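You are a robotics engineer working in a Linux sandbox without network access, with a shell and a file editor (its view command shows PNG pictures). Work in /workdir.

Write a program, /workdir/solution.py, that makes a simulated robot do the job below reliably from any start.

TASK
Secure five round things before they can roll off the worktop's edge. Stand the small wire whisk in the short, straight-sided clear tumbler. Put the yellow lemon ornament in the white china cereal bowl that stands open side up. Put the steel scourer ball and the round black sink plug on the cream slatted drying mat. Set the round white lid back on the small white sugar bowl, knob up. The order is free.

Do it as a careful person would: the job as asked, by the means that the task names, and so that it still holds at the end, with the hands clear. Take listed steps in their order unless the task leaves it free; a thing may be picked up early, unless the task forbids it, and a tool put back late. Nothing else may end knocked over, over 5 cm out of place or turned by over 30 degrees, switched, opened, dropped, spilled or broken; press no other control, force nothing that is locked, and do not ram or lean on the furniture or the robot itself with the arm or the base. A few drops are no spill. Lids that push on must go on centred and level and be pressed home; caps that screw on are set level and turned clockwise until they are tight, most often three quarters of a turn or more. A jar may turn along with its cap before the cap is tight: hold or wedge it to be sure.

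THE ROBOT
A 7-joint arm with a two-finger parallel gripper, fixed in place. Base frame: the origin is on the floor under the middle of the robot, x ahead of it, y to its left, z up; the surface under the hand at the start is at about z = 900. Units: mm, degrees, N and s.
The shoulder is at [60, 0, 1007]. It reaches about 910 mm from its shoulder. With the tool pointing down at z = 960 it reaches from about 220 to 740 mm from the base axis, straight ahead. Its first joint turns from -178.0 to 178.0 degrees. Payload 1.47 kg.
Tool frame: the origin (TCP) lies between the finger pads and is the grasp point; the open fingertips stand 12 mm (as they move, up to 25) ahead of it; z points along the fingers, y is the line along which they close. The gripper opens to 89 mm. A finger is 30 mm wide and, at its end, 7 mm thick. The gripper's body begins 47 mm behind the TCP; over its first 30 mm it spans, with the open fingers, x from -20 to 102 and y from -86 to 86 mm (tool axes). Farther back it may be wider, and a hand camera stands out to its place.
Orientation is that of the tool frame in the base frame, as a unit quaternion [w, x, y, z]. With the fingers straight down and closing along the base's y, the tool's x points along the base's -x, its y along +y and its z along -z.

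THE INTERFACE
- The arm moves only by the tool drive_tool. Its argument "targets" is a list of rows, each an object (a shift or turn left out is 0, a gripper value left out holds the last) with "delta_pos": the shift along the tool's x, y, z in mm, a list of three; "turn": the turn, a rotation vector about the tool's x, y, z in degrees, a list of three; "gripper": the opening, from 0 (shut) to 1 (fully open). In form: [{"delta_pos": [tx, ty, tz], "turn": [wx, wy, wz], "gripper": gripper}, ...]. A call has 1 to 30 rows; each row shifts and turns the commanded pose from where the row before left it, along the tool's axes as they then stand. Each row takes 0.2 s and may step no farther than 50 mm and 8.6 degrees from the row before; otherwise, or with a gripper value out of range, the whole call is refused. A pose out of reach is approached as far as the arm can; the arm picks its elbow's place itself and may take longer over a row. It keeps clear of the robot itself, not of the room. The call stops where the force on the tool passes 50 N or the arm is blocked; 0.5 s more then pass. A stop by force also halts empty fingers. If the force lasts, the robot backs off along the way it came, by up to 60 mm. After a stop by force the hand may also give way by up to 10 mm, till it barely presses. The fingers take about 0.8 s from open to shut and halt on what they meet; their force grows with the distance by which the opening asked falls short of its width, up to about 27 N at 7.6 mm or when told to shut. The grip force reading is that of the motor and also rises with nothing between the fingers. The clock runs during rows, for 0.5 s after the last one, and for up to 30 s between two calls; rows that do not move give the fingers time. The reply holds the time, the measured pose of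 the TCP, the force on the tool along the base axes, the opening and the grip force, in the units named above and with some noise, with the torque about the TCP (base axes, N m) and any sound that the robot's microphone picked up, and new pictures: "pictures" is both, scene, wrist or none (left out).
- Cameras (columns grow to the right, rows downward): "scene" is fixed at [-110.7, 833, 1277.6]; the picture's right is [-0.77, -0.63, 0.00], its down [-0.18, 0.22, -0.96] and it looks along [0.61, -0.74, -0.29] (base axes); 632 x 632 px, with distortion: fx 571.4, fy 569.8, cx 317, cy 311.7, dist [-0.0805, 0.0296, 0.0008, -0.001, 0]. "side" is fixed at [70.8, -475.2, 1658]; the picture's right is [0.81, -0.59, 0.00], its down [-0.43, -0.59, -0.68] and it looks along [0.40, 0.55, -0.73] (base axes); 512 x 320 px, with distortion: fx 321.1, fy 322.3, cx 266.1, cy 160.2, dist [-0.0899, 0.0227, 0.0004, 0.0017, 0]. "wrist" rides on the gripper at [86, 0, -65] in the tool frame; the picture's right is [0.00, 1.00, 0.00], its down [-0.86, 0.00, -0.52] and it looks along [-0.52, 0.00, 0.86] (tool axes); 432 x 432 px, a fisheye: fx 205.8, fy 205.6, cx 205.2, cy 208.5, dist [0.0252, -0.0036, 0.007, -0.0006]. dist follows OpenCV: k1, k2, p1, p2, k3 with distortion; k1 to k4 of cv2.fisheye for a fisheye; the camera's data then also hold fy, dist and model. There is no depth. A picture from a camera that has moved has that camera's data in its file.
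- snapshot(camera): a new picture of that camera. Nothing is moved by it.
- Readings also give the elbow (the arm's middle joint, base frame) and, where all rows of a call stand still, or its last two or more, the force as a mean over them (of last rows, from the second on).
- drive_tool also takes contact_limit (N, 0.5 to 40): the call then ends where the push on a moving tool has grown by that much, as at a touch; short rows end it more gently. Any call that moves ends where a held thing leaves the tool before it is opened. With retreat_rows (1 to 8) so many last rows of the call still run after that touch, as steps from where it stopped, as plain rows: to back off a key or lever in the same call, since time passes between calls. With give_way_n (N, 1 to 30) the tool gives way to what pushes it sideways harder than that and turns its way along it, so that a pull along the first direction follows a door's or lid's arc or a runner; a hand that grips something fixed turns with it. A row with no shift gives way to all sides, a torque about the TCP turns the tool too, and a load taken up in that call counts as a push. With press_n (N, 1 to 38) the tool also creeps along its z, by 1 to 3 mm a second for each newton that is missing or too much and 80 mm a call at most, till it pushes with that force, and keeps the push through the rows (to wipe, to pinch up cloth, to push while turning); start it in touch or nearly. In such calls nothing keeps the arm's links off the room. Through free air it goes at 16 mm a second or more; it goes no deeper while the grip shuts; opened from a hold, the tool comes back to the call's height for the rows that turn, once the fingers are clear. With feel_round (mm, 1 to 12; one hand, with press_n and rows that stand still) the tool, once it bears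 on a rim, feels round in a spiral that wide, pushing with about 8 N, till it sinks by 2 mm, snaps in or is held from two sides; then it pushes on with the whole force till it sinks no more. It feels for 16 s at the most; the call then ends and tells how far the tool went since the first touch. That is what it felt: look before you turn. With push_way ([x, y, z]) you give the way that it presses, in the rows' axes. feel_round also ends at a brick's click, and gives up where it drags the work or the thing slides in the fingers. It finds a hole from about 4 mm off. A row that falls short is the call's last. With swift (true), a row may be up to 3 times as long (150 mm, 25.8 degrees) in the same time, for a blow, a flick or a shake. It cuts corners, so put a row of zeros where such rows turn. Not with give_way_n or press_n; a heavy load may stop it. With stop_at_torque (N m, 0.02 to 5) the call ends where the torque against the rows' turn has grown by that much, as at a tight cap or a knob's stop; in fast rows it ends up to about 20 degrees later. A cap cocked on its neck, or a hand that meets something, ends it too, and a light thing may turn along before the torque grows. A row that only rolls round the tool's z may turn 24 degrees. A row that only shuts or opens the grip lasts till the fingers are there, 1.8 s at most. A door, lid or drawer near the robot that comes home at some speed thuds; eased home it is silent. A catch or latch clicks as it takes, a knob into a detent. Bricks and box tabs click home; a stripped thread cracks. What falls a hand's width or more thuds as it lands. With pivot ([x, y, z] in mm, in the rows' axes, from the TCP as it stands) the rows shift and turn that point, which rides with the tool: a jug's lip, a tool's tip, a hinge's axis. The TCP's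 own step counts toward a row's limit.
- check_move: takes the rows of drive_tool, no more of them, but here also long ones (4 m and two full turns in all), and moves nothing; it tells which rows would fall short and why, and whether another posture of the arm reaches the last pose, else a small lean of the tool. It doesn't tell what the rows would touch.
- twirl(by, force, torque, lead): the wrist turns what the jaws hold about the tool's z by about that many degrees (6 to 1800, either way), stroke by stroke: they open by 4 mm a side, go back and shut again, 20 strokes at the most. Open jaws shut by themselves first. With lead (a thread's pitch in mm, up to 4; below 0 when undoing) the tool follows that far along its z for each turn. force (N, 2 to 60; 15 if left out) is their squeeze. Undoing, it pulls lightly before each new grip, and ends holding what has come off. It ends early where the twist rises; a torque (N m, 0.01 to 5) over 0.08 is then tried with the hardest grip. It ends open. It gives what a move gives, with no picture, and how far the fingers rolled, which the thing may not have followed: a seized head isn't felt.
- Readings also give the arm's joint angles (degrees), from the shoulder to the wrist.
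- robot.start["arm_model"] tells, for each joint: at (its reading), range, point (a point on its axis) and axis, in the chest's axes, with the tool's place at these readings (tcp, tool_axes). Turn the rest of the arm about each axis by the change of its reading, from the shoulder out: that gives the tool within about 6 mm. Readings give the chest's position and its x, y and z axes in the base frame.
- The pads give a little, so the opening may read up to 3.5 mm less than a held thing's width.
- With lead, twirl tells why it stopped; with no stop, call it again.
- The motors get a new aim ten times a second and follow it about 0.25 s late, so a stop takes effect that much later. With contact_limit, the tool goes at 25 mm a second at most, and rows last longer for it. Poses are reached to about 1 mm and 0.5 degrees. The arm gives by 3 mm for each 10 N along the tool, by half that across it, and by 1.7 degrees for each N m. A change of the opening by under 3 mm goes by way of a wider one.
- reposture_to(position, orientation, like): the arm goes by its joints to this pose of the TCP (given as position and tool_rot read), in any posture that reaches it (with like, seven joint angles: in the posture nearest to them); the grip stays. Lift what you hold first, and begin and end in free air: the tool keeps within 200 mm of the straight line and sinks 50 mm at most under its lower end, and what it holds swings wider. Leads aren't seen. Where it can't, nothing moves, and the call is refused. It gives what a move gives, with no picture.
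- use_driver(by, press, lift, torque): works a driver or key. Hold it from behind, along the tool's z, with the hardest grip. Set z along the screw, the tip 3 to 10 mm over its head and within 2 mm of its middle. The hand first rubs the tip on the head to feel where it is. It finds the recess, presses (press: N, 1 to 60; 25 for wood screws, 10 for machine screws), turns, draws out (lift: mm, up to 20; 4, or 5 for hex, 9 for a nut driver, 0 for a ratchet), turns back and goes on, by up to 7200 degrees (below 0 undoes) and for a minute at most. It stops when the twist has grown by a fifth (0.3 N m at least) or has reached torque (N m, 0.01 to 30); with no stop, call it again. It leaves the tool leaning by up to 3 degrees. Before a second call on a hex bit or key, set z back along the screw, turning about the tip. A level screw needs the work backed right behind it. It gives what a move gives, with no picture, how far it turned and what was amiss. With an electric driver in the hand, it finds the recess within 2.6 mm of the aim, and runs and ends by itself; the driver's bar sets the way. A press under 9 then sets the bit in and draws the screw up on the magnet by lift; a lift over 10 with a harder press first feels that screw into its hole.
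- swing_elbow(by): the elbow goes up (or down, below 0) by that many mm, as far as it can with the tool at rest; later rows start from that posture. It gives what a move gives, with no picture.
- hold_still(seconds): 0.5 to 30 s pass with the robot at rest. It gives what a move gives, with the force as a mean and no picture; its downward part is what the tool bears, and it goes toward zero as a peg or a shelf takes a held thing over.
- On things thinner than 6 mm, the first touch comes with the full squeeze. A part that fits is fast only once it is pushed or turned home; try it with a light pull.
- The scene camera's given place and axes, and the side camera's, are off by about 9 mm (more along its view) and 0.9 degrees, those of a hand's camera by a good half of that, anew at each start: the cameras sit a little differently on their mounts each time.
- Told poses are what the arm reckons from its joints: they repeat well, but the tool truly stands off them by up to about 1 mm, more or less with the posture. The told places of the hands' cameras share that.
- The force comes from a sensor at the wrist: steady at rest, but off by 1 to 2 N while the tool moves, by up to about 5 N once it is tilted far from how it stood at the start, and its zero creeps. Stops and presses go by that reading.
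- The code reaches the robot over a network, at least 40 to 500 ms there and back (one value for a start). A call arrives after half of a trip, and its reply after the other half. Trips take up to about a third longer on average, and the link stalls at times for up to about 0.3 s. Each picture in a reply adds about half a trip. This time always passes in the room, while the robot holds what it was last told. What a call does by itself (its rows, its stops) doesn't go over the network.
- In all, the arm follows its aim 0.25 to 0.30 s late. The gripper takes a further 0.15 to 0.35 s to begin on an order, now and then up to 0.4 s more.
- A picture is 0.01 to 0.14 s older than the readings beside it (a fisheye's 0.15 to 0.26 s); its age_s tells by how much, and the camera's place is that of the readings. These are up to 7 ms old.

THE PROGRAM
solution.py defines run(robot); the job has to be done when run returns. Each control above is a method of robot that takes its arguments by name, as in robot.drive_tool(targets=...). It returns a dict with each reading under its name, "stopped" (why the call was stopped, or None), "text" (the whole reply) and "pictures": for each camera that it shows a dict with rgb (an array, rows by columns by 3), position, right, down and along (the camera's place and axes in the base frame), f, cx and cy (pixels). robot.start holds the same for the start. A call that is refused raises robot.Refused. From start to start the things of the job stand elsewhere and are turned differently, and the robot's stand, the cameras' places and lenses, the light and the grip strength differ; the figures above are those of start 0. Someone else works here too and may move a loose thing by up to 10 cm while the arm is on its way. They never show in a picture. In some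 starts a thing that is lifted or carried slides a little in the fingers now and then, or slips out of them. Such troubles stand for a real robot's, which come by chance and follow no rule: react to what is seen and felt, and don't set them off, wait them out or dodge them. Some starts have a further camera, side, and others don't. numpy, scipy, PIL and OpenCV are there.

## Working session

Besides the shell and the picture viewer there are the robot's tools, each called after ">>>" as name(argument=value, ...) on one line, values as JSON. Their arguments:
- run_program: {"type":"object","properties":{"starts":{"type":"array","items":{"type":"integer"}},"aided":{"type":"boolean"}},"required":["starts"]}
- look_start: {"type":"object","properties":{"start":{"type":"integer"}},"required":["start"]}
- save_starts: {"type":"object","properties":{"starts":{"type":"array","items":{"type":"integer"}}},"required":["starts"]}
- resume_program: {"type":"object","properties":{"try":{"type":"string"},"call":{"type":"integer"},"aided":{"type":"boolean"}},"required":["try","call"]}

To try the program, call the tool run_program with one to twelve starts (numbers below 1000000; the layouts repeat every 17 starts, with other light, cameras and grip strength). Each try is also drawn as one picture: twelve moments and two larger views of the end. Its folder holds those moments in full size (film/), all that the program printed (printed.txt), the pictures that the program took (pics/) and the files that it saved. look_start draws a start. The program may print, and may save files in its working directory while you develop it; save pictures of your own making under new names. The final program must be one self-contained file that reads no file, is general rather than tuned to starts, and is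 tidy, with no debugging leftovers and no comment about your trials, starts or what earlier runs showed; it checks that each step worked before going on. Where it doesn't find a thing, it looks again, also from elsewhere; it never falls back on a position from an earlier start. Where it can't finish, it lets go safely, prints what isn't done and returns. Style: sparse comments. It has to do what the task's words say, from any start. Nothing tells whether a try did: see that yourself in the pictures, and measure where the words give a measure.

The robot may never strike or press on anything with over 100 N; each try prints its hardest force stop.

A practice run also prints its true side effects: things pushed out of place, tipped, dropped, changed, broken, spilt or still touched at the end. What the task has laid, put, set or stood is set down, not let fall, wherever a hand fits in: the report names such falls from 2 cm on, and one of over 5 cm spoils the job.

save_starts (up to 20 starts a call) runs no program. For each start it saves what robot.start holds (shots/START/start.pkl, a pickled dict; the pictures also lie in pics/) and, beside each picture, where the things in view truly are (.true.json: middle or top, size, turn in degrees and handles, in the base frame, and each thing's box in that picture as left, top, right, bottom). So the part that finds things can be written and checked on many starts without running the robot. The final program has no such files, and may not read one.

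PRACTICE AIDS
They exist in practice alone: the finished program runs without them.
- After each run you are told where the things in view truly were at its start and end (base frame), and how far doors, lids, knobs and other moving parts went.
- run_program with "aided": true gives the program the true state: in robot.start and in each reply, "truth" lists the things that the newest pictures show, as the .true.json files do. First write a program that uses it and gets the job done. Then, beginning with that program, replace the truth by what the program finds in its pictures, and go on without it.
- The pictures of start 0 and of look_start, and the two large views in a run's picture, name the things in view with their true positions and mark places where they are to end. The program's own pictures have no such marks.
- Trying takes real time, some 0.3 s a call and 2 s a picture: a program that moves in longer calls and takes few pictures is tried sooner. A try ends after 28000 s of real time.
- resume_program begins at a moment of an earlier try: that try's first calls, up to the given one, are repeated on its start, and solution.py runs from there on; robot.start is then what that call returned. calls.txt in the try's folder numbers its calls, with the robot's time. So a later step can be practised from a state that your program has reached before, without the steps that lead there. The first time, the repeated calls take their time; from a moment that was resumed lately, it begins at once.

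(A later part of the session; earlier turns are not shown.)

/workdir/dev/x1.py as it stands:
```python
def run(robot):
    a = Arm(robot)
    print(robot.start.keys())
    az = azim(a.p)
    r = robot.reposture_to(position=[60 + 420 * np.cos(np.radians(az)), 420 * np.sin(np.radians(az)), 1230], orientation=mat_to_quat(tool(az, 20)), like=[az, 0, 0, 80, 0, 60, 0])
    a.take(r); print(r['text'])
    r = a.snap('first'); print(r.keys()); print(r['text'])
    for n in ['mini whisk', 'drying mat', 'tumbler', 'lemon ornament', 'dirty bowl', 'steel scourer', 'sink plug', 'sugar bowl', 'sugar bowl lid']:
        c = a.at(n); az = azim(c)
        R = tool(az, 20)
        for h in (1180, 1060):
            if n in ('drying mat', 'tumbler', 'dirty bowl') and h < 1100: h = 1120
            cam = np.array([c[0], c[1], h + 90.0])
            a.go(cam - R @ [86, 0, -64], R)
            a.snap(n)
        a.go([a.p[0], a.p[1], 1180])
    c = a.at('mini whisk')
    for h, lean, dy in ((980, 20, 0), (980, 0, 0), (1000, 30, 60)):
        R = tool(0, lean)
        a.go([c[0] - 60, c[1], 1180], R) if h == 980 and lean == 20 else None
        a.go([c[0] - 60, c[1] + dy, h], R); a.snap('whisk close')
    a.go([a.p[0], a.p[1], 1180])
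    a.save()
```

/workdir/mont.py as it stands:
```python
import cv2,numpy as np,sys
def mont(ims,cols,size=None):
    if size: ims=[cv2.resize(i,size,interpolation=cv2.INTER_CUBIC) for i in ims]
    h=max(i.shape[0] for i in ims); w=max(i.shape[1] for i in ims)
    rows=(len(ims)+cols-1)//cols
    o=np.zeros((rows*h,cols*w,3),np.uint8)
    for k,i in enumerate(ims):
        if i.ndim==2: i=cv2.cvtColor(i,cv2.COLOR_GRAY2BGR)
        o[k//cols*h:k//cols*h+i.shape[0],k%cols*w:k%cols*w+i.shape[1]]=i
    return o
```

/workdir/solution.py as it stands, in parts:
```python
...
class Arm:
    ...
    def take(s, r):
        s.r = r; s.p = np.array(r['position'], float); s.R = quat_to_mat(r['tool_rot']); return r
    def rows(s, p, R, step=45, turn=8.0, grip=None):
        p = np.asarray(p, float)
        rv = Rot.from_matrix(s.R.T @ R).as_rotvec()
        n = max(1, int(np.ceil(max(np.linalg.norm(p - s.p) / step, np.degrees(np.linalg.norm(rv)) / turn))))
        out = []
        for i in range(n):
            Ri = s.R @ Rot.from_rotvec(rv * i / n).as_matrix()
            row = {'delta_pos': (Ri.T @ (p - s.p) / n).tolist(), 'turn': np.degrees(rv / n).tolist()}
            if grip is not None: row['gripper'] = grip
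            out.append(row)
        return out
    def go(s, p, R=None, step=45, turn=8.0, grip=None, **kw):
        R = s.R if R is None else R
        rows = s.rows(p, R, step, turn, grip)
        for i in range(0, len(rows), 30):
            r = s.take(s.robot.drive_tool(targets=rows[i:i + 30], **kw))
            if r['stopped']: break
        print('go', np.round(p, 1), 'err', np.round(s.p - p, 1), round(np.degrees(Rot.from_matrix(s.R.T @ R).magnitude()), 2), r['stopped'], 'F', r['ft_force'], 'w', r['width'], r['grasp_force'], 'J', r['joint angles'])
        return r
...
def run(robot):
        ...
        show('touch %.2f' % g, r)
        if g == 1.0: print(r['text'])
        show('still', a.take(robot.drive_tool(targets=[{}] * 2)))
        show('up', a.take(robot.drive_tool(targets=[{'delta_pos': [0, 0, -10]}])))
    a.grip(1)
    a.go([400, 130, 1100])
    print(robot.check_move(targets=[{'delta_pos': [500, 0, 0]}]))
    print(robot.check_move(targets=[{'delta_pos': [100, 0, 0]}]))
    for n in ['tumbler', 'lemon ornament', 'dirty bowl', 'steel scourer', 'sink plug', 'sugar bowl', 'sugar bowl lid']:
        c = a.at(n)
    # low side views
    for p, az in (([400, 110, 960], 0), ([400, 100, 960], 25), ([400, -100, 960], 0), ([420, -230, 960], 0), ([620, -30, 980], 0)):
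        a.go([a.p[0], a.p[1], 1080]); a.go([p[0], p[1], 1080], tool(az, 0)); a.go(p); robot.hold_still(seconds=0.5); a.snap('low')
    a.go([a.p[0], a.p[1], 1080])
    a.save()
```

View /workdir/v/a.png

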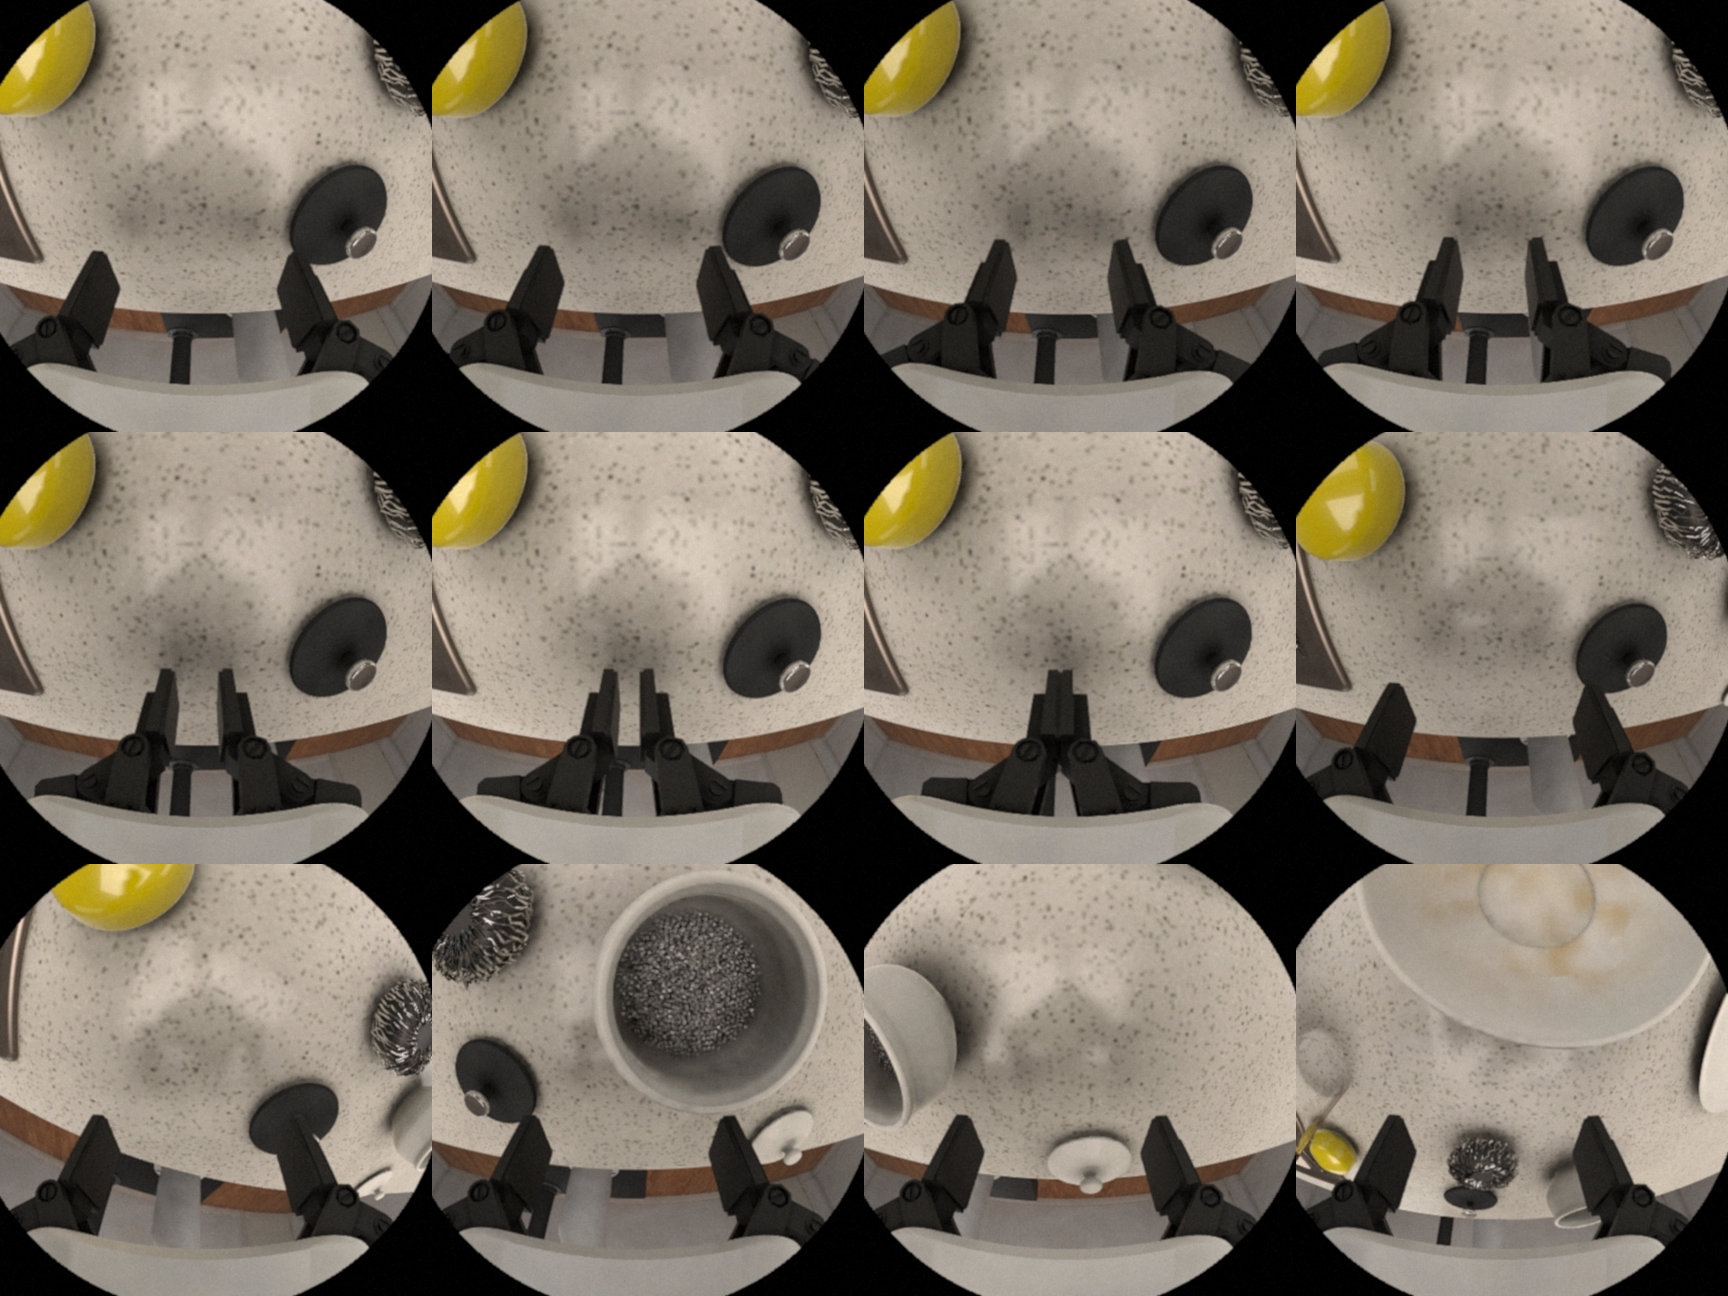

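```bash
cd /workdir; cat > dev/cam.py <<'E'
import numpy as np, cv2
from scipy.optimize import least_squares
from scipy.spatial.transform import Rotation as Rot
TOP = 900.0

class View:
    """A picture with its camera; mount is the correction of the hand camera's seat."""
    mount = np.zeros(6)

    def __init__(self, pic, mask=None):
        self.rgb = np.ascontiguousarray(pic['rgb'])
        self.told_at = np.array(pic['position'], float)
        u, _, vt = np.linalg.svd(np.stack([pic['right'], pic['down'], pic['along']], 1))
        self.told_axes = u @ vt
        self.f = np.array([pic['f'], pic.get('fy', pic['f'])], float)
        self.c = np.array([pic['cx'], pic['cy']], float)
        self.k = np.array(pic['dist'], float)
        h, w = self.rgb.shape[:2]
        vv, uu = np.mgrid[:h, :w]
        self.mask = (np.hypot(uu - 205, vv - 208) < 222) & (vv < 350) & ~((vv > 232) & (abs(uu - 200) > 70) & (abs(uu - 200) < 95 + (vv - 200)))
        self.mask = self.mask.astype(np.uint8) * 255

    def pose(self, mount=None):
        m = View.mount if mount is None else mount
        return self.told_at + self.told_axes @ m[:3], self.told_axes @ Rot.from_rotvec(m[3:], degrees=True).as_matrix()

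    @property
    def at(self):
        return self.pose()[0]

    def project(self, points):
        at, axes = self.pose()
        d = (np.asarray(points) - at) @ axes
        r = np.hypot(d[..., 0], d[..., 1]) + 1e-9
        t = np.arctan2(r, d[..., 2])
        t2, k = t * t, self.k
        s = t * (1 + t2 * (k[0] + t2 * (k[1] + t2 * (k[2] + t2 * k[3])))) / r
        return self.c + self.f * d[..., :2] * s[..., None]

    def bearings(self, pixels):
        q = (np.asarray(pixels, float) - self.c) / self.f
        r = np.hypot(q[..., 0], q[..., 1]) + 1e-9
        t, k = r.copy(), self.k
        for _ in range(6):
            t2 = t * t
            t = r / (1 + t2 * (k[0] + t2 * (k[1] + t2 * (k[2] + t2 * k[3]))))
        return np.concatenate([q * (np.sin(t) / r)[..., None], np.cos(t)[..., None]], -1)

    def sample(self, points, image=None):
        uv = self.project(points).astype(np.float32)
        image = self.rgb if image is None else image
        return (cv2.remap(image, uv[..., 0], uv[..., 1], cv2.INTER_LINEAR),
                cv2.remap(self.mask, uv[..., 0], uv[..., 1], cv2.INTER_NEAREST) > 0)

def grid(x0, y0, nx, ny, res, z):
    gx, gy = np.meshgrid(x0 + res * np.arange(nx), y0 + res * np.arange(ny))
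    return np.stack([gx, gy, np.full_like(gx, z, float)], -1)

def matches(a, b, top, reach):
    ha, hb = a.at[2] - top, b.at[2] - top
    res = max(ha, hb) / 260
    mid = (a.at + b.at) / 2
    n = 400
    P = grid(mid[0] - n * res / 2, mid[1] - n * res / 2, n, n, res, top)
    ims = []; ok = True
    for v in (a, b):
        rgb, m = v.sample(P)
        g = np.log(rgb.astype(np.float32).mean(2) + 8)
        ok = ok & m & (np.linalg.norm(P[..., :2] - v.at[:2], axis=-1) < 1.3 * (v.at[2] - top))
        ims.append(np.clip(cv2.GaussianBlur(g, (0, 0), 0.8) - cv2.GaussianBlur(g, (0, 0), 3), -0.04, 0.04))
    w, s = 16, int(reach / res) + 2
    out = []
    for y in range(w + s, n - w - s, 24):
        for x in range(w + s, n - w - s, 24):
            if not ok[y - w:y + w, x - w:x + w].all(): continue
            c = cv2.matchTemplate(ims[1][y - w - s:y + w + s, x - w - s:x + w + s], ims[0][y - w:y + w, x - w:x + w], cv2.TM_CCOEFF_NORMED)
            _, best, _, (i, j) = cv2.minMaxLoc(c)
            if best < 0.45 or not (0 < i < 2 * s and 0 < j < 2 * s): continue
            rest = c.copy(); rest[max(0, j - 3):j + 4, max(0, i - 3):i + 4] = 0
            if rest.max() > 0.7 * best: continue
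            dx = 0.5 * (c[j, i - 1] - c[j, i + 1]) / (c[j, i - 1] - 2 * best + c[j, i + 1])
            dy = 0.5 * (c[j - 1, i] - c[j + 1, i]) / (c[j - 1, i] - 2 * best + c[j + 1, i])
            p = P[y, x] - [res / 2, res / 2, 0]
            out.append([p, p + res * np.array([i + dx - s, j + dy - s, 0])])
    if not out: return None
    out = np.array(out)
    return a.bearings(a.project(out[:, 0])), b.bearings(b.project(out[:, 1]))

def calibrate(views, top=TOP, verbose=False, sig=3.0):
    View.mount = np.zeros(6)
    for reach in (22, 5):
        pairs = []
        for i, a in enumerate(views):
            for b in views[:i]:
                if np.linalg.norm((a.at - b.at)[:2]) < 1.2 * (min(a.at[2], b.at[2]) - top):
                    m = matches(a, b, top, reach)
                    if m is not None and len(m[0]) >= 5: pairs.append((a, b, *m))
        def resid(x):
            out = []
            for a, b, da, db in pairs:
                hit = []
                for v, d in ((a, da), (b, db)):
                    at, axes = v.pose(x[:6]); d = d @ axes.T
                    hit.append(at[:2] + d[:, :2] * ((x[6] - at[2]) / d[:, 2:]))
                out.append((hit[0] - hit[1]).ravel())
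            return np.concatenate(out + [x[:3] / 5, x[3:6] / 0.5, [(x[6] - TOP) / sig]])
        x = np.r_[View.mount, top]
        for fs in (3.0, 0.7):
            x = least_squares(resid, x, loss='cauchy', f_scale=fs).x
        View.mount, top = x[:6], x[6]
        if verbose:
            r = resid(x); print(len(pairs), len(r) // 2, x.round(2), np.median(abs(r)).round(2), (abs(r) < 1.5).mean().round(2))
    return top
E
cat > t1.py <<'E'
import sys,pickle,time; sys.path.insert(0,'dev')
from cam import *
S=pickle.load(open('runs/002_start0/shots.pkl','rb'))
V=[View(s['pic']) for s in S]
t=time.time(); calibrate(V,verbose=True); print(time.time()-t)
calibrate(V[::2],verbose=True)
calibrate([V[i] for i in (0,1,3,5,7,9,11,13,15,17)],verbose=True)
S3=pickle.load(open('runs/003_start0/shots.pkl','rb'))
calibrate(V+[View(s['pic']) for s in S3[7:]],verbose=True)
E
python3 t1.py
```

```text
122 5369 [ 4.8800e+00  2.7700e+00  8.4800e+00  3.4000e-01 -7.0000e-02  7.0000e-02
  8.9903e+02] 0.44 0.86
123 5860 [ 4.8600e+00  2.9500e+00  8.4700e+00  3.5000e-01 -7.0000e-02  7.0000e-02
  8.9912e+02] 0.43 0.86
30.573945999145508
24 1107 [ 5.220e+00  2.180e+00  8.600e+00  3.600e-01 -6.000e-02  1.800e-01
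  8.986e+02] 0.33 0.95
25 1251 [ 5.2100e+00  2.1800e+00  8.5900e+00  3.5000e-01 -6.0000e-02  1.8000e-01
  8.9864e+02] 0.32 0.95
32 1553 [ 3.5600e+00 -6.0000e-02  2.7010e+01  4.5000e-01 -4.0000e-02 -9.0000e-02
  8.8034e+02] 0.39 0.83
32 1690 [ 3.3800e+00  3.9000e-01  2.4920e+01  4.6000e-01 -4.0000e-02 -1.1000e-01
  8.8249e+02] 0.39 0.85
142 5987 [ 4.7800e+00  2.6000e+00  8.4400e+00  3.4000e-01 -5.0000e-02  8.0000e-02
  8.9902e+02] 0.42 0.87
140 6421 [ 4.8300e+00  2.8000e+00  8.2600e+00  3.4000e-01 -6.0000e-02  8.0000e-02
  8.9927e+02] 0.4 0.87
```

```bash
cd /workdir; cat > vis.py <<'E'
import numpy as np, cv2, pickle, sys
sys.path.insert(0,'dev')
from mont import mont
np.set_printoptions(suppress=True,precision=2,linewidth=170)
def plane(v, o, ex, ey, w, h, res):
    gx, gy = np.meshgrid((np.arange(int(w / res)) - int(w / res) / 2) * res, (np.arange(int(h / res)) - int(h / res) / 2) * res)
    P = np.asarray(o, float) + gx[..., None] * np.array(ex, float) + gy[..., None] * np.array(ey, float)
    uv = v.project(P).astype(np.float32)
    return cv2.remap(np.ascontiguousarray(v.rgb[..., ::-1]), uv[..., 0], uv[..., 1], cv2.INTER_CUBIC)
def ticks(im, res, step=10):
    im = im.copy(); h, w = im.shape[:2]
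    for k in range(-50, 51):
        x = int(round(w / 2 + k * step / res)); y = int(round(h / 2 + k * step / res))
        L = 14 if k % 5 == 0 else 6
        cv2.line(im, (x, 0), (x, L), (0, 0, 255)); cv2.line(im, (0, y), (L, y), (0, 0, 255))
        cv2.line(im, (x, h // 2 - 2), (x, h // 2 + 2), (0, 0, 255)); cv2.line(im, (w // 2 - 2, y), (w // 2 + 2, y), (0, 0, 255))
    return im
def topv(v, c, w, h, res): return ticks(plane(v, c, (0, -1, 0), (-1, 0, 0), w, h, res), res)
def vert(v, c, w, h, res):
    d = np.array(c, float) - v.at; d[2] = 0; d /= np.linalg.norm(d)
    return ticks(plane(v, c, (d[1], -d[0], 0), (0, 0, -1), w, h, res), res)
E
cat > t2.py <<'E'
from vis import *
from cam import *
View.mount=np.array([4.83,2.8,7.8,.34,-.06,.08])
V=[View(s['pic']) for s in pickle.load(open('runs/002_start0/shots.pkl','rb'))]
W=[View(s['pic']) for s in pickle.load(open('runs/003_start0/shots.pkl','rb'))]
r=0.3
ims=[vert(W[6],(401,12,900),120,120,r),vert(W[11],(401,12,900),120,120,r),vert(W[10],(335,-253,900),120,120,r),vert(W[11],(517,-15,900),120,120,r),
vert(W[11],(507,188,900),120,120,r),topv(V[14],(401,12,904),120,120,r),topv(V[18],(335,-253,910),120,120,r),topv(V[12],(517,-15,918),120,120,r),
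topv(V[8],(507,188,923),120,120,r),topv(V[16],(470,-131,965),120,120,r),topv(V[6],(628,141,992),120,120,r),topv(V[10],(744,-55,968),180,180,r*1.5)]
cv2.imwrite('v/a.png',mont(ims,4))
E
python3 t2.py
```

```text
(no output)
```

View /workdir/v/a.png

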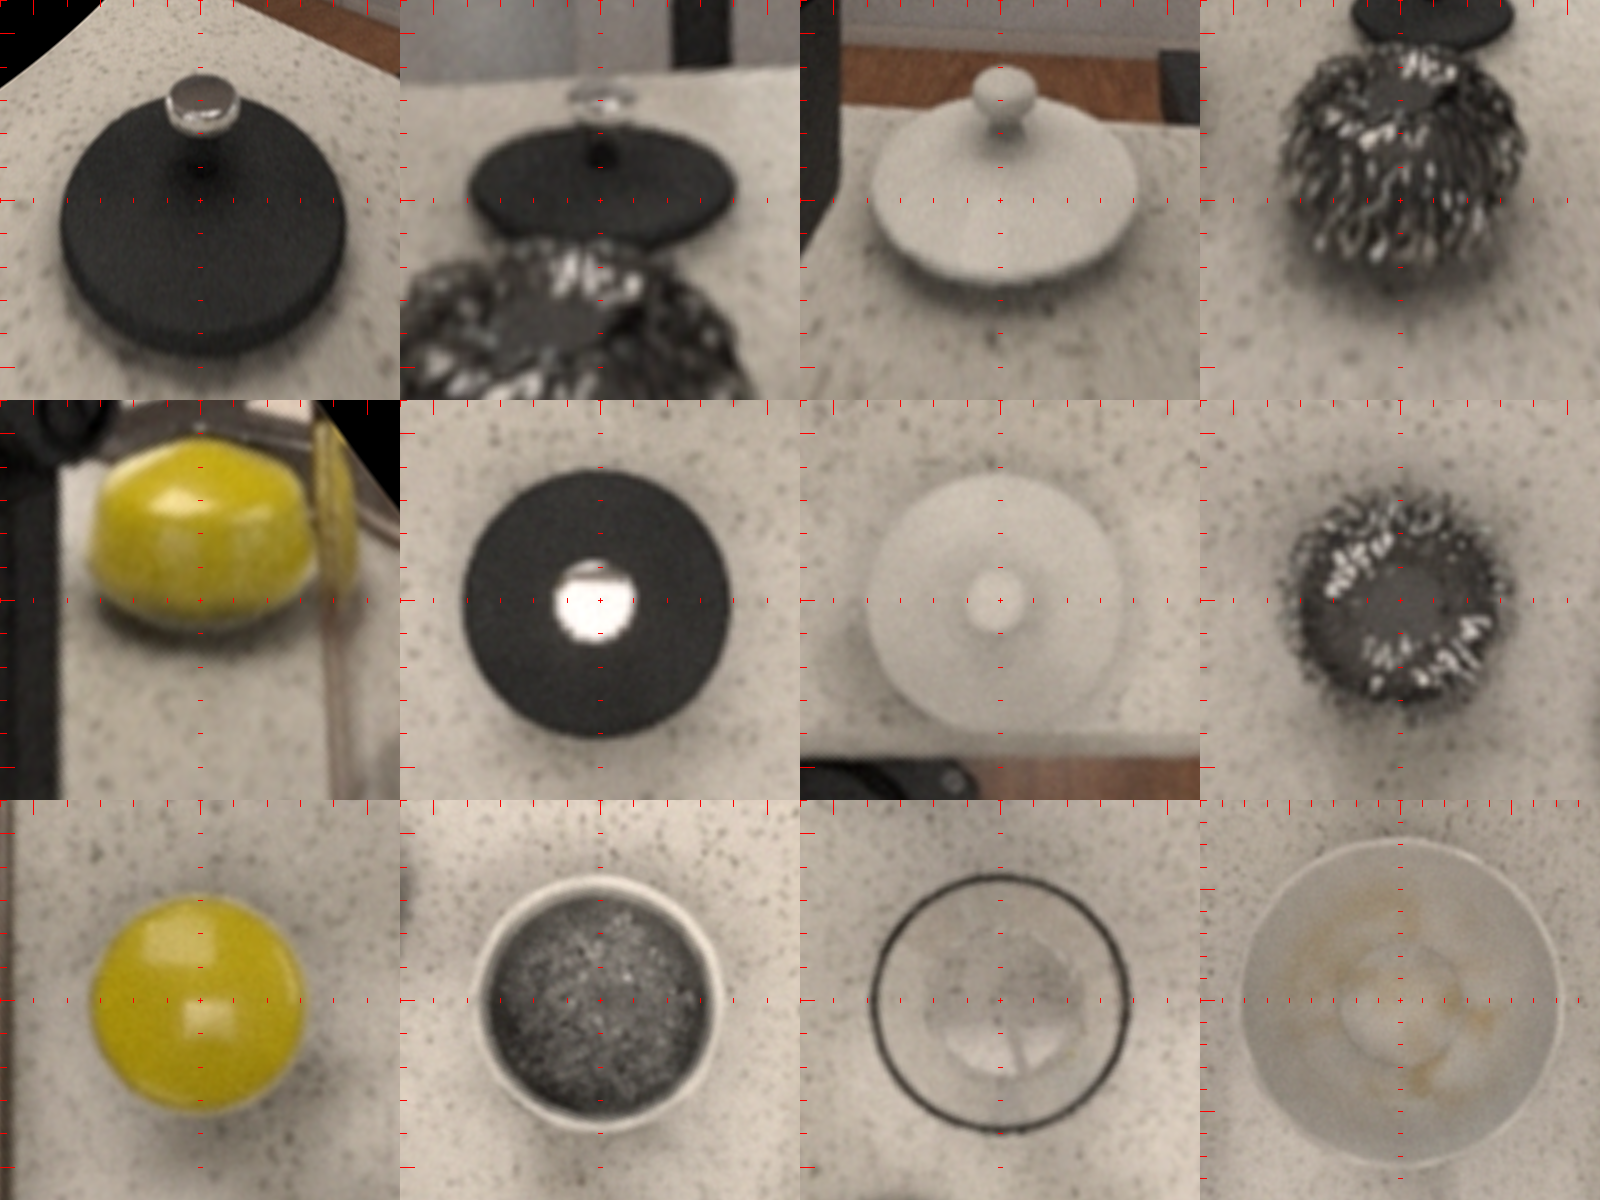

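```bash
cd /workdir; cat > dev/a1.py <<'E'
import numpy as np, cv2, pickle
from scipy.spatial.transform import Rotation as Rot
TOP = 900.0
SHOULDER = np.array([60, 0, 1007.0])
UP = np.array([0, 0, 1.0])
CAMERA = np.array([86, 0, -64.0])

def heading(deg):
    return np.array([np.cos(np.radians(deg)), np.sin(np.radians(deg)), 0.0])
def bearing(v):
    return float(np.degrees(np.arctan2(v[1], v[0])))
def wrap(a):
    return (a + 180) % 360 - 180
def tool(yaw, lean=0.0, toward=None):
    """Fingers down with the camera on the side yaw, then leant so that they point toward a heading."""
    toward = yaw if toward is None else toward
    tilt = Rot.from_rotvec(heading(toward - 90) * lean, degrees=True)
    return (tilt * Rot.from_euler('z', yaw, degrees=True)).as_matrix() @ np.diag([1.0, -1, -1])
def tip(width):
    return float(np.interp(width, [0, 22, 36, 53, 76, 89], [24, 24.5, 23.7, 21.7, 16.4, 11.5]))
def stretch(p, R):
    d = p - 247 * R[:, 2] - SHOULDER
    along = d @ R[:, 2]
    return np.hypot(along, np.sqrt(max(d @ d - along ** 2, 0)) - 76)
def azim(p):
    return bearing(np.asarray(p)[:2] - SHOULDER[:2])
def yaw_of(R):
    z = R[:, 2]; ax = np.cross(z, -UP); n = np.linalg.norm(ax)
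    x = R[:, 0] if n < 1e-6 else Rot.from_rotvec(ax / n * np.arctan2(n, -z[2])).apply(R[:, 0])
    return bearing(x)
def roll_of(p, R):
    return wrap(yaw_of(R) - azim(p))
def hand_points(w):
    pts = []
    for s in (-1, 1):
        for x in (-15, 0, 15):
            pts += [(x, s * (w / 2), tip(w)), (x, s * (w / 2 + 7), tip(w)), (x, s * (w / 2 + 12), tip(w) - 20), (x, s * (w / 2 + 22), tip(w) - 42), (x * 1.3, s * (w / 2 + 42), -47), (x * 1.3, s * (w / 2 + 42), -77), (x * 1.3, s * w / 4, -47)]
        for x in (45, 70, 102):
            pts += [(x, s * 25, -47), (x, 0, -47), (x + 5, s * 25, -85)]
    for z in (-80, -120, -160, -210, -260):
        pts += [(50 * np.cos(a), 52 * np.sin(a), z) for a in np.arange(8) * np.pi / 4]
    return np.array(pts, float)
def clearance(pts, cyl):
    if not len(cyl): return 99.0
    cyl = np.array(cyl)
    side = np.linalg.norm(pts[:, None, :2] - cyl[:, :2], axis=-1) - cyl[:, 2]
    up = pts[:, None, 2] - cyl[:, 3]
    return float(np.where((side > 0) & (up > 0), np.hypot(side, up), np.maximum(side, up)).min())

class Arm:
    def __init__(s, robot):
        s.robot = robot; s.shots = []; s.truth = {}; s.read(robot.start); s.p, s.R = s.at, s.axes
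        s.shots.append(dict(tag='start', pic=robot.start['pictures']['wrist'], p=s.at, R=s.axes, truth=dict(s.truth), width=s.width))
    def read(s, r):
        s.r = r; s.at = np.array(r['position'], float); q = r['tool_rot']
        s.axes = Rot.from_quat([*q[1:], q[0]]).as_matrix(); s.width = r['width']
        s.note(r)
        return r
    def note(s, r):
        for t in r.get('truth', []) or []:
            s.truth[t['name']] = t
    def move(s, p, R=None, step=45.0, grip=None, **kw):
        R = s.R if R is None else R; p = np.asarray(p, float)
        y0 = azim(s.p) + roll_of(s.p, s.R); y1 = azim(p) + roll_of(p, R)
        t0 = Rot.from_matrix(s.R @ tool(y0).T).as_rotvec(); t1 = Rot.from_matrix(R @ tool(y1).T).as_rotvec()
        n = int(max(np.linalg.norm(p - s.p) / step, (abs(y1 - y0) + np.degrees(np.linalg.norm(t1 - t0))) / 8.0)) + 1
        poses = [(s.p + (p - s.p) * k / n, Rot.from_rotvec(t0 + (t1 - t0) * k / n).as_matrix() @ tool(y0 + (y1 - y0) * k / n)) for k in range(n + 1)]
        rows = [{'delta_pos': (Ra.T @ (pb - pa)).tolist(), 'turn': Rot.from_matrix(Ra.T @ Rb).as_rotvec(degrees=True).tolist()} for (pa, Ra), (pb, Rb) in zip(poses, poses[1:])]
        if grip is not None: rows[0]['gripper'] = grip / 88.8
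        for i in range(0, n, 30):
            r = s.read(s.robot.drive_tool(targets=rows[i:i + 30], **kw))
            if r['stopped']: break
        off = np.linalg.norm(s.at - p); e = Rot.from_matrix(R.T @ s.axes)
        if r['stopped'] or off > 4:
            s.p, s.R = s.at, s.axes
        else:
            s.p, s.R = p + 0.3 * (s.at - p), R @ Rot.from_rotvec(0.3 * e.as_rotvec()).as_matrix()
        print(' go', r['time_s'], p.round(1), 'err', (s.at - p).round(1), round(np.degrees(e.magnitude()), 1), 'F', r['ft_force'], 'w', r['width'], 'J', [int(j) for j in r['joint angles']], r['stopped'] or '', r.get('sound', ''))
        return r['stopped']
    def grip(s, w):
        r = s.read(s.robot.drive_tool(targets=[{'gripper': min(1.0, w / 88.8)}]))
        print(' grip', w, r['width'], r['grasp_force'], r['ft_force'], r['stopped'] or '', r.get('sound', ''))
    def snap(s, tag):
        r = s.read(s.robot.drive_tool(targets=[{}], pictures='wrist'))
        s.shots.append(dict(tag=tag, pic=r['pictures']['wrist'], p=s.at, R=s.axes, truth=dict(s.truth), width=s.width))
    def pos(s, n):
        t = s.truth[n]; return np.array(t.get('centre', t.get('top')), float)
    def show(s, n):
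        t = s.truth[n]; print(' true', n, t['centre'], t['yaw'], t['tilt'], t['foot_top_z'])

W, T, L, B, S, P, D, G = 'mini whisk', 'tumbler', 'lemon ornament', 'dirty bowl', 'steel scourer', 'sink plug', 'sugar bowl lid', 'sugar bowl'
SIZE = {T: (40, 92), L: (34, 46), B: (75, 68), S: (36, 35), P: (40, 32), D: (39, 36), G: (45, 65)}

def run(robot):
    a = Arm(robot)
    try:
        job(a, robot)
    finally:
        pickle.dump(a.shots, open('shots.pkl', 'wb'))

def job(a, robot):
    th = a.truth['drying mat']['yaw'] + 90
    mat = a.pos('drying mat')
    K = lambda u, v, z=TOP: np.r_[(mat + u * heading(th) + v * heading(th + 90))[:2], z]
    def obstacles(*but):
        o = [(*a.pos(n)[:2], r, a.pos(n)[2] + h / 2 if n != B else 968) for n, (r, h) in SIZE.items() if n not in but]
        return o + [(*K(190, -274)[:2], 44, 1108), (*K(-36, 81)[:2], 39, 1046), (*K(127, -36)[:2], 100, 1053), (*K(127, -130)[:2], 90, 990), (*K(340, -470)[:2], 40, 1125)]
    az = azim(a.p)
    R = tool(az, 15); q = Rot.from_matrix(R).as_quat()
    a.read(robot.reposture_to(position=(SHOULDER * [1, 1, 0] + 380 * heading(az) + 1250 * UP).tolist(), orientation=[q[3], *q[:3]], like=[az, 0, 0, 80, 0, 60, 0])); a.p, a.R = a.at, a.axes
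    a.snap('first')
    for da, rad, lean in [(36, 420, 15), (12, 340, 15), (-15, 340, 15), (-42, 400, 15), (-42, 620, 25), (-22, 620, 25), (-2, 620, 25), (20, 620, 25)]:
        a.move(SHOULDER * [1, 1, 0] + rad * heading(th + da) + 1180 * UP, tool(th + da, lean)); a.snap('survey')

    def travel(p, R, but, held=0):
        z = max(p[2], a.p[2]); obs = obstacles(*but)
        pts = np.vstack([hand_points(max(a.width, 30)), [(40 * np.cos(t), 40 * np.sin(t), 24 + held) for t in np.arange(8) * np.pi / 4]])
        while min(clearance(np.r_[(a.p + (p - a.p) * k)[:2], z] + pts @ Rk.T, obs) for k in np.linspace(0, 1, 25) for Rk in (a.R, R)) < 20 and z < 1200: z += 10
        if z > a.p[2] + 1 and a.move(np.r_[a.p[:2], z]) : return True
        if a.move(np.r_[p[:2], z], R): return True
        if z > p[2] + 1: return a.move(p, R)

    def best(c, dz, w, but, leans, rel=None):
        out = []
        for lean in leans:
            for roll in range(-120, 121, 15):
                R = tool(azim(c) + roll, lean, azim(c) + (roll if rel is not None else roll))
                p = c + dz * UP - tip(w) * R[:, 2]
                st = max(stretch(p, R), stretch(p + 90 * UP, R))
                cl = clearance(p + hand_points(w) @ R.T, obstacles(*but))
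                out.append((max(0, st - 625) * 3 + max(0, 25 - cl) * 2 + abs(roll) * 0.05 + lean * 0.3, lean, roll, R, st, cl))
        return min(out, key=lambda o: o[0])

    def pick_place(n, dest, dz, wopen, wheld, dn, rise):
        for attempt in range(4):
            print('==', n, attempt)
            c = np.r_[a.pos(n)[:2], TOP]; d = dest()
            lean = min((0, 8, 16, 24, 32), key=lambda l: best(c, dz, wopen, [n], [l])[0] + best(d, dz, wheld, [n, dn], [l])[0])
            _, _, roll, R, st, cl = best(c, dz, wopen, [n], [lean]); print(' lean', lean, 'roll', roll, round(st), round(cl))
            a.grip(88.8)
            travel(c + 150 * UP, R, [], 0); a.snap('over ' + n)
            if np.linalg.norm(a.pos(n)[:2] - c[:2]) > 5: print('MOVED', c, a.pos(n)); continue
            p = c + dz * UP - tip(wheld) * R[:, 2]
            a.move(p + 55 * UP, R, grip=wopen); a.snap('pre ' + n)
            if np.linalg.norm(a.pos(n)[:2] - c[:2]) > 5: print('MOVED', c, a.pos(n)); continue
            a.move(p, R, step=6, contact_limit=5); a.snap('at ' + n); a.show(n)
            a.grip(0); a.show(n)
            off = a.at - c
            if a.move(p + 60 * UP, R, step=15): a.snap('lost ' + n); a.show(n); continue
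            a.snap('held ' + n); a.show(n); print(' in hand', (a.axes.T @ (a.pos(n) - a.at)).round(1))
            d = dest()
            _, _, roll, R2, st, cl = best(d, dz, wheld, [n, dn], [lean]); print(' place roll', roll, round(st), round(cl))
            off = R2 @ R.T @ off
            if travel(d + off + rise * UP - 70 * heading(yaw_of(R2)), R2, [n], 20): a.snap('lost ' + n); a.show(n); continue
            a.snap('dest ' + n); a.show(n); print(' in hand', (a.axes.T @ (a.pos(n) - a.at)).round(1))
            if np.linalg.norm(dest() - d) > 3: print('DEST MOVED', d, dest())
            d = dest()
            a.move(d + off + rise * UP, R2); a.snap('above ' + n)
            a.move(d + off + 15 * UP, R2, step=20)
            a.move(d + off - 15 * UP, R2, step=2, contact_limit=3); a.snap('down ' + n); a.show(n); print(' rest z', round((a.at - off)[2], 1))
            a.grip(a.width + 14); a.snap('open ' + n); a.show(n)
            a.move(a.p + 70 * UP, step=20); a.snap('after ' + n); a.show(n)
            a.move(a.p + 60 * UP - 40 * heading(yaw_of(R2)), grip=88.8); a.snap('after2 ' + n)
            return
    pick_place(S, lambda: K(-25, -55, 913), 7, 88.8, 66, None, 40)
    pick_place(P, lambda: K(-125, -55, 913), 14, 50, 20, None, 40)
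    pick_place(L, lambda: np.r_[a.pos(B)[:2], 908], 14, 88.8, 66, B, 85)
    pick_place(D, lambda: np.r_[a.pos(G)[:2], 959], 23, 50, 17, G, 35)
    for attempt in range(3):
        print('== whisk')
        c = a.pos(W); yaw = a.truth[W]['yaw'] + 90; u = heading(yaw)
        travel(c - 75 * u + 140 * UP, tool(yaw, 15), []); a.snap('over whisk')
        a.move(c - 75 * u + 75 * UP, tool(yaw, 20)); a.snap('over2 whisk')
        if np.linalg.norm(a.pos(W) - c) > 5: print('MOVED', c, a.pos(W)); continue
        R = tool(yaw, 35)
        g = np.r_[(c - 42 * u)[:2], 901.0]
        p = g - R @ [-15, 0, 24.5]
        a.move(p + 25 * UP, R, grip=26); a.snap('pre whisk')
        a.move(p - 6 * UP, R, step=2, contact_limit=2.5); print(' floor', (a.at + a.axes @ [-15, 0, 24.5]).round(1))
        a.move(a.p + 0.7 * UP); a.snap('at whisk')
        a.grip(0); a.show(W)
        if a.move(a.p + 60 * UP, step=12): a.snap('lost whisk'); a.show(W); continue
        a.snap('held whisk'); a.show(W); print(' in hand', (a.axes.T @ (a.pos(W) - a.at)).round(1))
        ax = R.T @ (u + 0.05 * UP); ax /= np.linalg.norm(ax)
        end = a.axes.T @ (a.pos(W) - a.at) + 78 * ax
        t = a.pos(T); out = []
        for roll in range(-165, 166, 15):
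            y = azim(t) + roll; R2 = tool(y, 35 - 65)
            q = np.r_[(t + 14 * heading(y))[:2], 920] - R2 @ end
            st = max(stretch(q, R2), stretch(q + 110 * UP, R2)); cl = clearance(q + hand_points(30) @ R2.T, obstacles(T))
            out.append((max(0, st - 620) * 3 + max(0, 30 - cl) * 2 + abs(roll) * 0.05, roll, R2, q, st, cl))
        _, roll, R2, q, st, cl = min(out, key=lambda o: o[0]); print(' place roll', roll, round(st), round(cl))
        if a.move(np.r_[a.p[:2], 1130]) or a.move(q + 110 * UP, R2): a.snap('lost whisk'); a.show(W); continue
        a.snap('dest whisk'); a.show(W); print(' in hand', (a.axes.T @ (a.pos(W) - a.at)).round(1))
        if np.linalg.norm(a.pos(T) - t) > 3: print('DEST MOVED', t, a.pos(T)); q += a.pos(T) - t; a.move(q + 110 * UP, R2)
        a.move(q + 15 * UP, R2, step=10); a.snap('in whisk'); a.show(W)
        a.move(q - 10 * UP, R2, step=2, contact_limit=1.5); a.snap('down whisk'); a.show(W); print(' end', (a.at + a.axes @ end).round(1))
        a.grip(30); a.snap('open whisk'); a.show(W)
        a.move(a.p - 60 * a.R[:, 2], step=15); a.snap('after whisk'); a.show(W)
        a.move(np.r_[a.p[:2], 1150], grip=88.8)
        a.move(np.r_[(t - 90 * heading(azim(t)))[:2], 1150], tool(azim(t), 20)); a.snap('after2 whisk')
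        break
    for da, rad, lean in [(25, 480, 20), (-5, 520, 20), (-35, 520, 20)]:
        a.move(SHOULDER * [1, 1, 0] + rad * heading(th + da) + 1180 * UP, tool(th + da, lean)); a.snap('final')
E
cp dev/a1.py solution.py
```

```text
(no output)
```

>>> run_program(starts=[0], aided=true)

```text
start 0: the program crashed; ended at 44 s after 27 calls; force stops 0; side effects: scourer is still touched; picture: runs/004_start0/film.png
truly, at the start (base frame, mm): mini whisk middle [477.0, 307.0, 908.0], turned -87.0 degrees; tumbler middle [628.0, 141.0, 946.0], turned 103.0 degrees; lemon ornament middle [507.0, 188.0, 923.0], turned 91.0 degrees; dirty bowl top [744.0, -55.0, 908.0], turned 88.0 degrees; steel scourer middle [517.0, -15.0, 917.0], turned -2.0 degrees; drying mat top [590.0, 450.0, 914.0], turned -90.0 degrees; sink plug middle [401.0, 12.0, 916.0], turned -64.0 degrees; sugar bowl lid middle [335.0, -253.0, 918.0], turned -73.0 degrees; sugar bowl middle [470.0, -131.0, 932.0], turned -94.0 degrees
truly, at the end (base frame, mm): mini whisk middle [477.0, 307.0, 908.0], turned -87.0 degrees; tumbler middle [628.0, 141.0, 946.0], turned 103.0 degrees; lemon ornament middle [507.0, 188.0, 923.0], turned 91.0 degrees; dirty bowl top [744.0, -55.0, 908.0], turned 88.0 degrees; steel scourer middle [518.0, -16.0, 916.0]; drying mat top [590.0, 450.0, 914.0], turned -90.0 degrees; sink plug middle [401.0, 12.0, 916.0], turned -64.0 degrees; sugar bowl lid middle [335.0, -253.0, 918.0], turned -73.0 degrees; sugar bowl middle [470.0, -131.0, 932.0], turned -94.0 degrees; cereal bowl middle [744.0, -55.0, 934.0], turned 88.0 degrees; drink bottle middle [780.0, 176.0, 1002.0], turned -90.0 degrees; side plate middle [670.0, -315.0,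 910.0], turned -90.0 degrees; bottle cap middle [780.0, 176.0, 1096.0], turned -90.0 degrees; fork middle [850.0, -200.0, 911.0], turned 10.0 degrees; washing-up liquid middle [930.0, -20.0, 1012.0], turned -100.0 degrees; chopping board middle [717.0, 365.0, 977.0], turned -90.0 degrees
truly, parts that move: mat slat turns from 0 (shut) to 178 (open) degrees: 1.6 at the start, 1.6 to 1.6 on the way, 1.6 at the end; mat slat turns from 0 (shut) to 178 (open) degrees: 1.6 at the start, 1.6 to 1.6 on the way, 1.6 at the end; mat slat turns from 0 (shut) to 178 (open) degrees: 0.1 at the start, 0.1 to 0.1 on the way, 0.1 at the end; pull spout slides from 0 (shut) to 5 (open) mm: -0 at the start, -0 to -0 on the way, -0 at the end; spray bottle trigger turns from 0 (shut) to 20 (open) degrees: -0 at the start, -0 to -0 on the way, -0 at the end; mat slat turns from 0 (shut) to 178 (open) degrees: -0.1 at the start, -0.1 to -0.1 on the way, -0.1 at the end; cutlery drawer slides from 0 (shut) to 420 (open) mm: 0 at the start, 0 to 0 on the way, 0 at the end
 go 5.9 [ 399.8  246.9 1180. ] err [ 0.1 -0.8 -0.2] 0.3 F [0.8, -0.3, -0.1] w 88.8 J [38, -20, -1, 107, 0, 78, 0]  
 go 8.5 [ 392.6   70.7 1180. ] err [-1.  -0.9 -0.7] 0.3 F [0.3, 0.0, 0.2] w 88.8 J [27, -36, -9, 117, -7, 83, 7]  
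 go 11.3 [ 388.4  -88.  1180. ] err [-0.7 -0.5 -0.3] 0.2 F [0.4, -0.1, 0.3] w 88.8 J [15, -38, -18, 117, -15, 85, 14]  
 go 14.3 [ 357.3 -267.7 1180. ] err [-0.9 -0.3  0.7] 0.2 F [0.1, -0.2, 0.6] w 88.8 J [5, -30, -32, 109, -20, 83, 17]  
 go 18.1 [ 520.7 -414.9 1180. ] err [0.2 0.7 1. ] 0.4 F [-0.2, -0.2, 1.1] w 88.8 J [0, 16, -53, 76, 17, 68, -9]  
 go 21.6 [ 634.9 -232.3 1180. ] err [ 0.1  0.5 -0.2] 0.5 F [0.5, -0.3, 1.2] w 88.8 J [13, 14, -43, 77, 12, 67, -6]  
 go 24.5 [ 679.6  -21.6 1180. ] err [-0.   1.1 -0.9] 0.3 F [0.5, -0.1, 0.4] w 88.8 J [28, 13, -36, 77, 10, 67, -5]  
 go 27.4 [ 642.6  212.1 1180. ] err [-0.6 -0.3  0. ] 0.6 F [1.0, -0.1, -0.1] w 88.8 J [40, 11, -24, 78, 5, 66, -3]  
== steel scourer 0
 lean 0 roll 30 455 32
 grip 88.8 88.8 0.1 [0.8, 0.0, -0.4]  
 go 31.3 [ 517.  -15. 1180.] err [0.2 0.2 0. ] 0.4 F [0.7, 0.4, -0.3] w 88.8 J [28, 0, -30, 81, 0, 98, -30]  
 go 32.7 [ 517.  -15. 1050.] err [ 0.1  0.1 -0.1] 0.2 F [0.5, 0.1, 0.0] w 88.8 J [28, -4, -28, 107, -2, 76, -28]  
 go 34.8 [517.  -15.  980.7] err [ 0.6 -0.3  0.3] 0.2 F [0.6, 0.3, -0.1] w 88.8 J [27, -3, -28, 117, -1, 65, -29]  
 go 38.8 [517.  -15.  925.7] err [ 0.3 -0.7 -0.3] 0.2 F [0.4, 0.1, 0.2] w 88.8 J [26, 0, -28, 123, 0, 56, -30]  
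 true steel scourer [517.0, -15.0, 917.0] -2.0 0 [900.0, 935.0]
 grip 0 25.3 25.4 [1.0, -0.2, 3.0]  
Traceback (most recent call last):
  File "solution.py", line 97, in run
    job(a, robot)
    ~~~^^^^^^^^^^
  File "solution.py", line 165, in job
    pick_place(S, lambda: K(-25, -55, 913), 7, 88.8, 66, None, 40)
    ~~~~~~~~~~^^^^^^^^^^^^^^^^^^^^^^^^^^^^^^^^^^^^^^^^^^^^^^^^^^^^
  File "solution.py", line 147, in pick_place
    a.grip(0); a.show(n)
               ~~~~~~^^^
  File "solution.py", line 89, in show
    t = s.truth[n]; print(' true', n, t['centre'], t['yaw'], t['tilt'], t['foot_top_z'])
                                                   ~^^^^^^^
KeyError: 'yaw'
```

```bash
cd /workdir; python3 - <<'E'
s=open('dev/a1.py').read()
s=s.replace("print(' true', n, t['centre'], t['yaw'], t['tilt'], t['foot_top_z'])","print(' true', n, t['centre'], t.get('yaw'), t.get('tilt'), t.get('foot_top_z'), t.get('size') if n == S else '')")
s=s.replace("a.grip(0); a.show(n)\n            off","a.grip(42 if n == S else 0); a.show(n)\n            off")
s=s.replace("a.grip(a.width + 14); a.snap('open ' + n)","a.grip(84 if n == S else a.width + 14); a.snap('open ' + n)")
s=s.replace("7, 88.8, 66, None, 40)","6, 88.8, 45, None, 40)")
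open('dev/a1.py','w').write(s)
E
cp dev/a1.py solution.py
```

```text
(no output)
```

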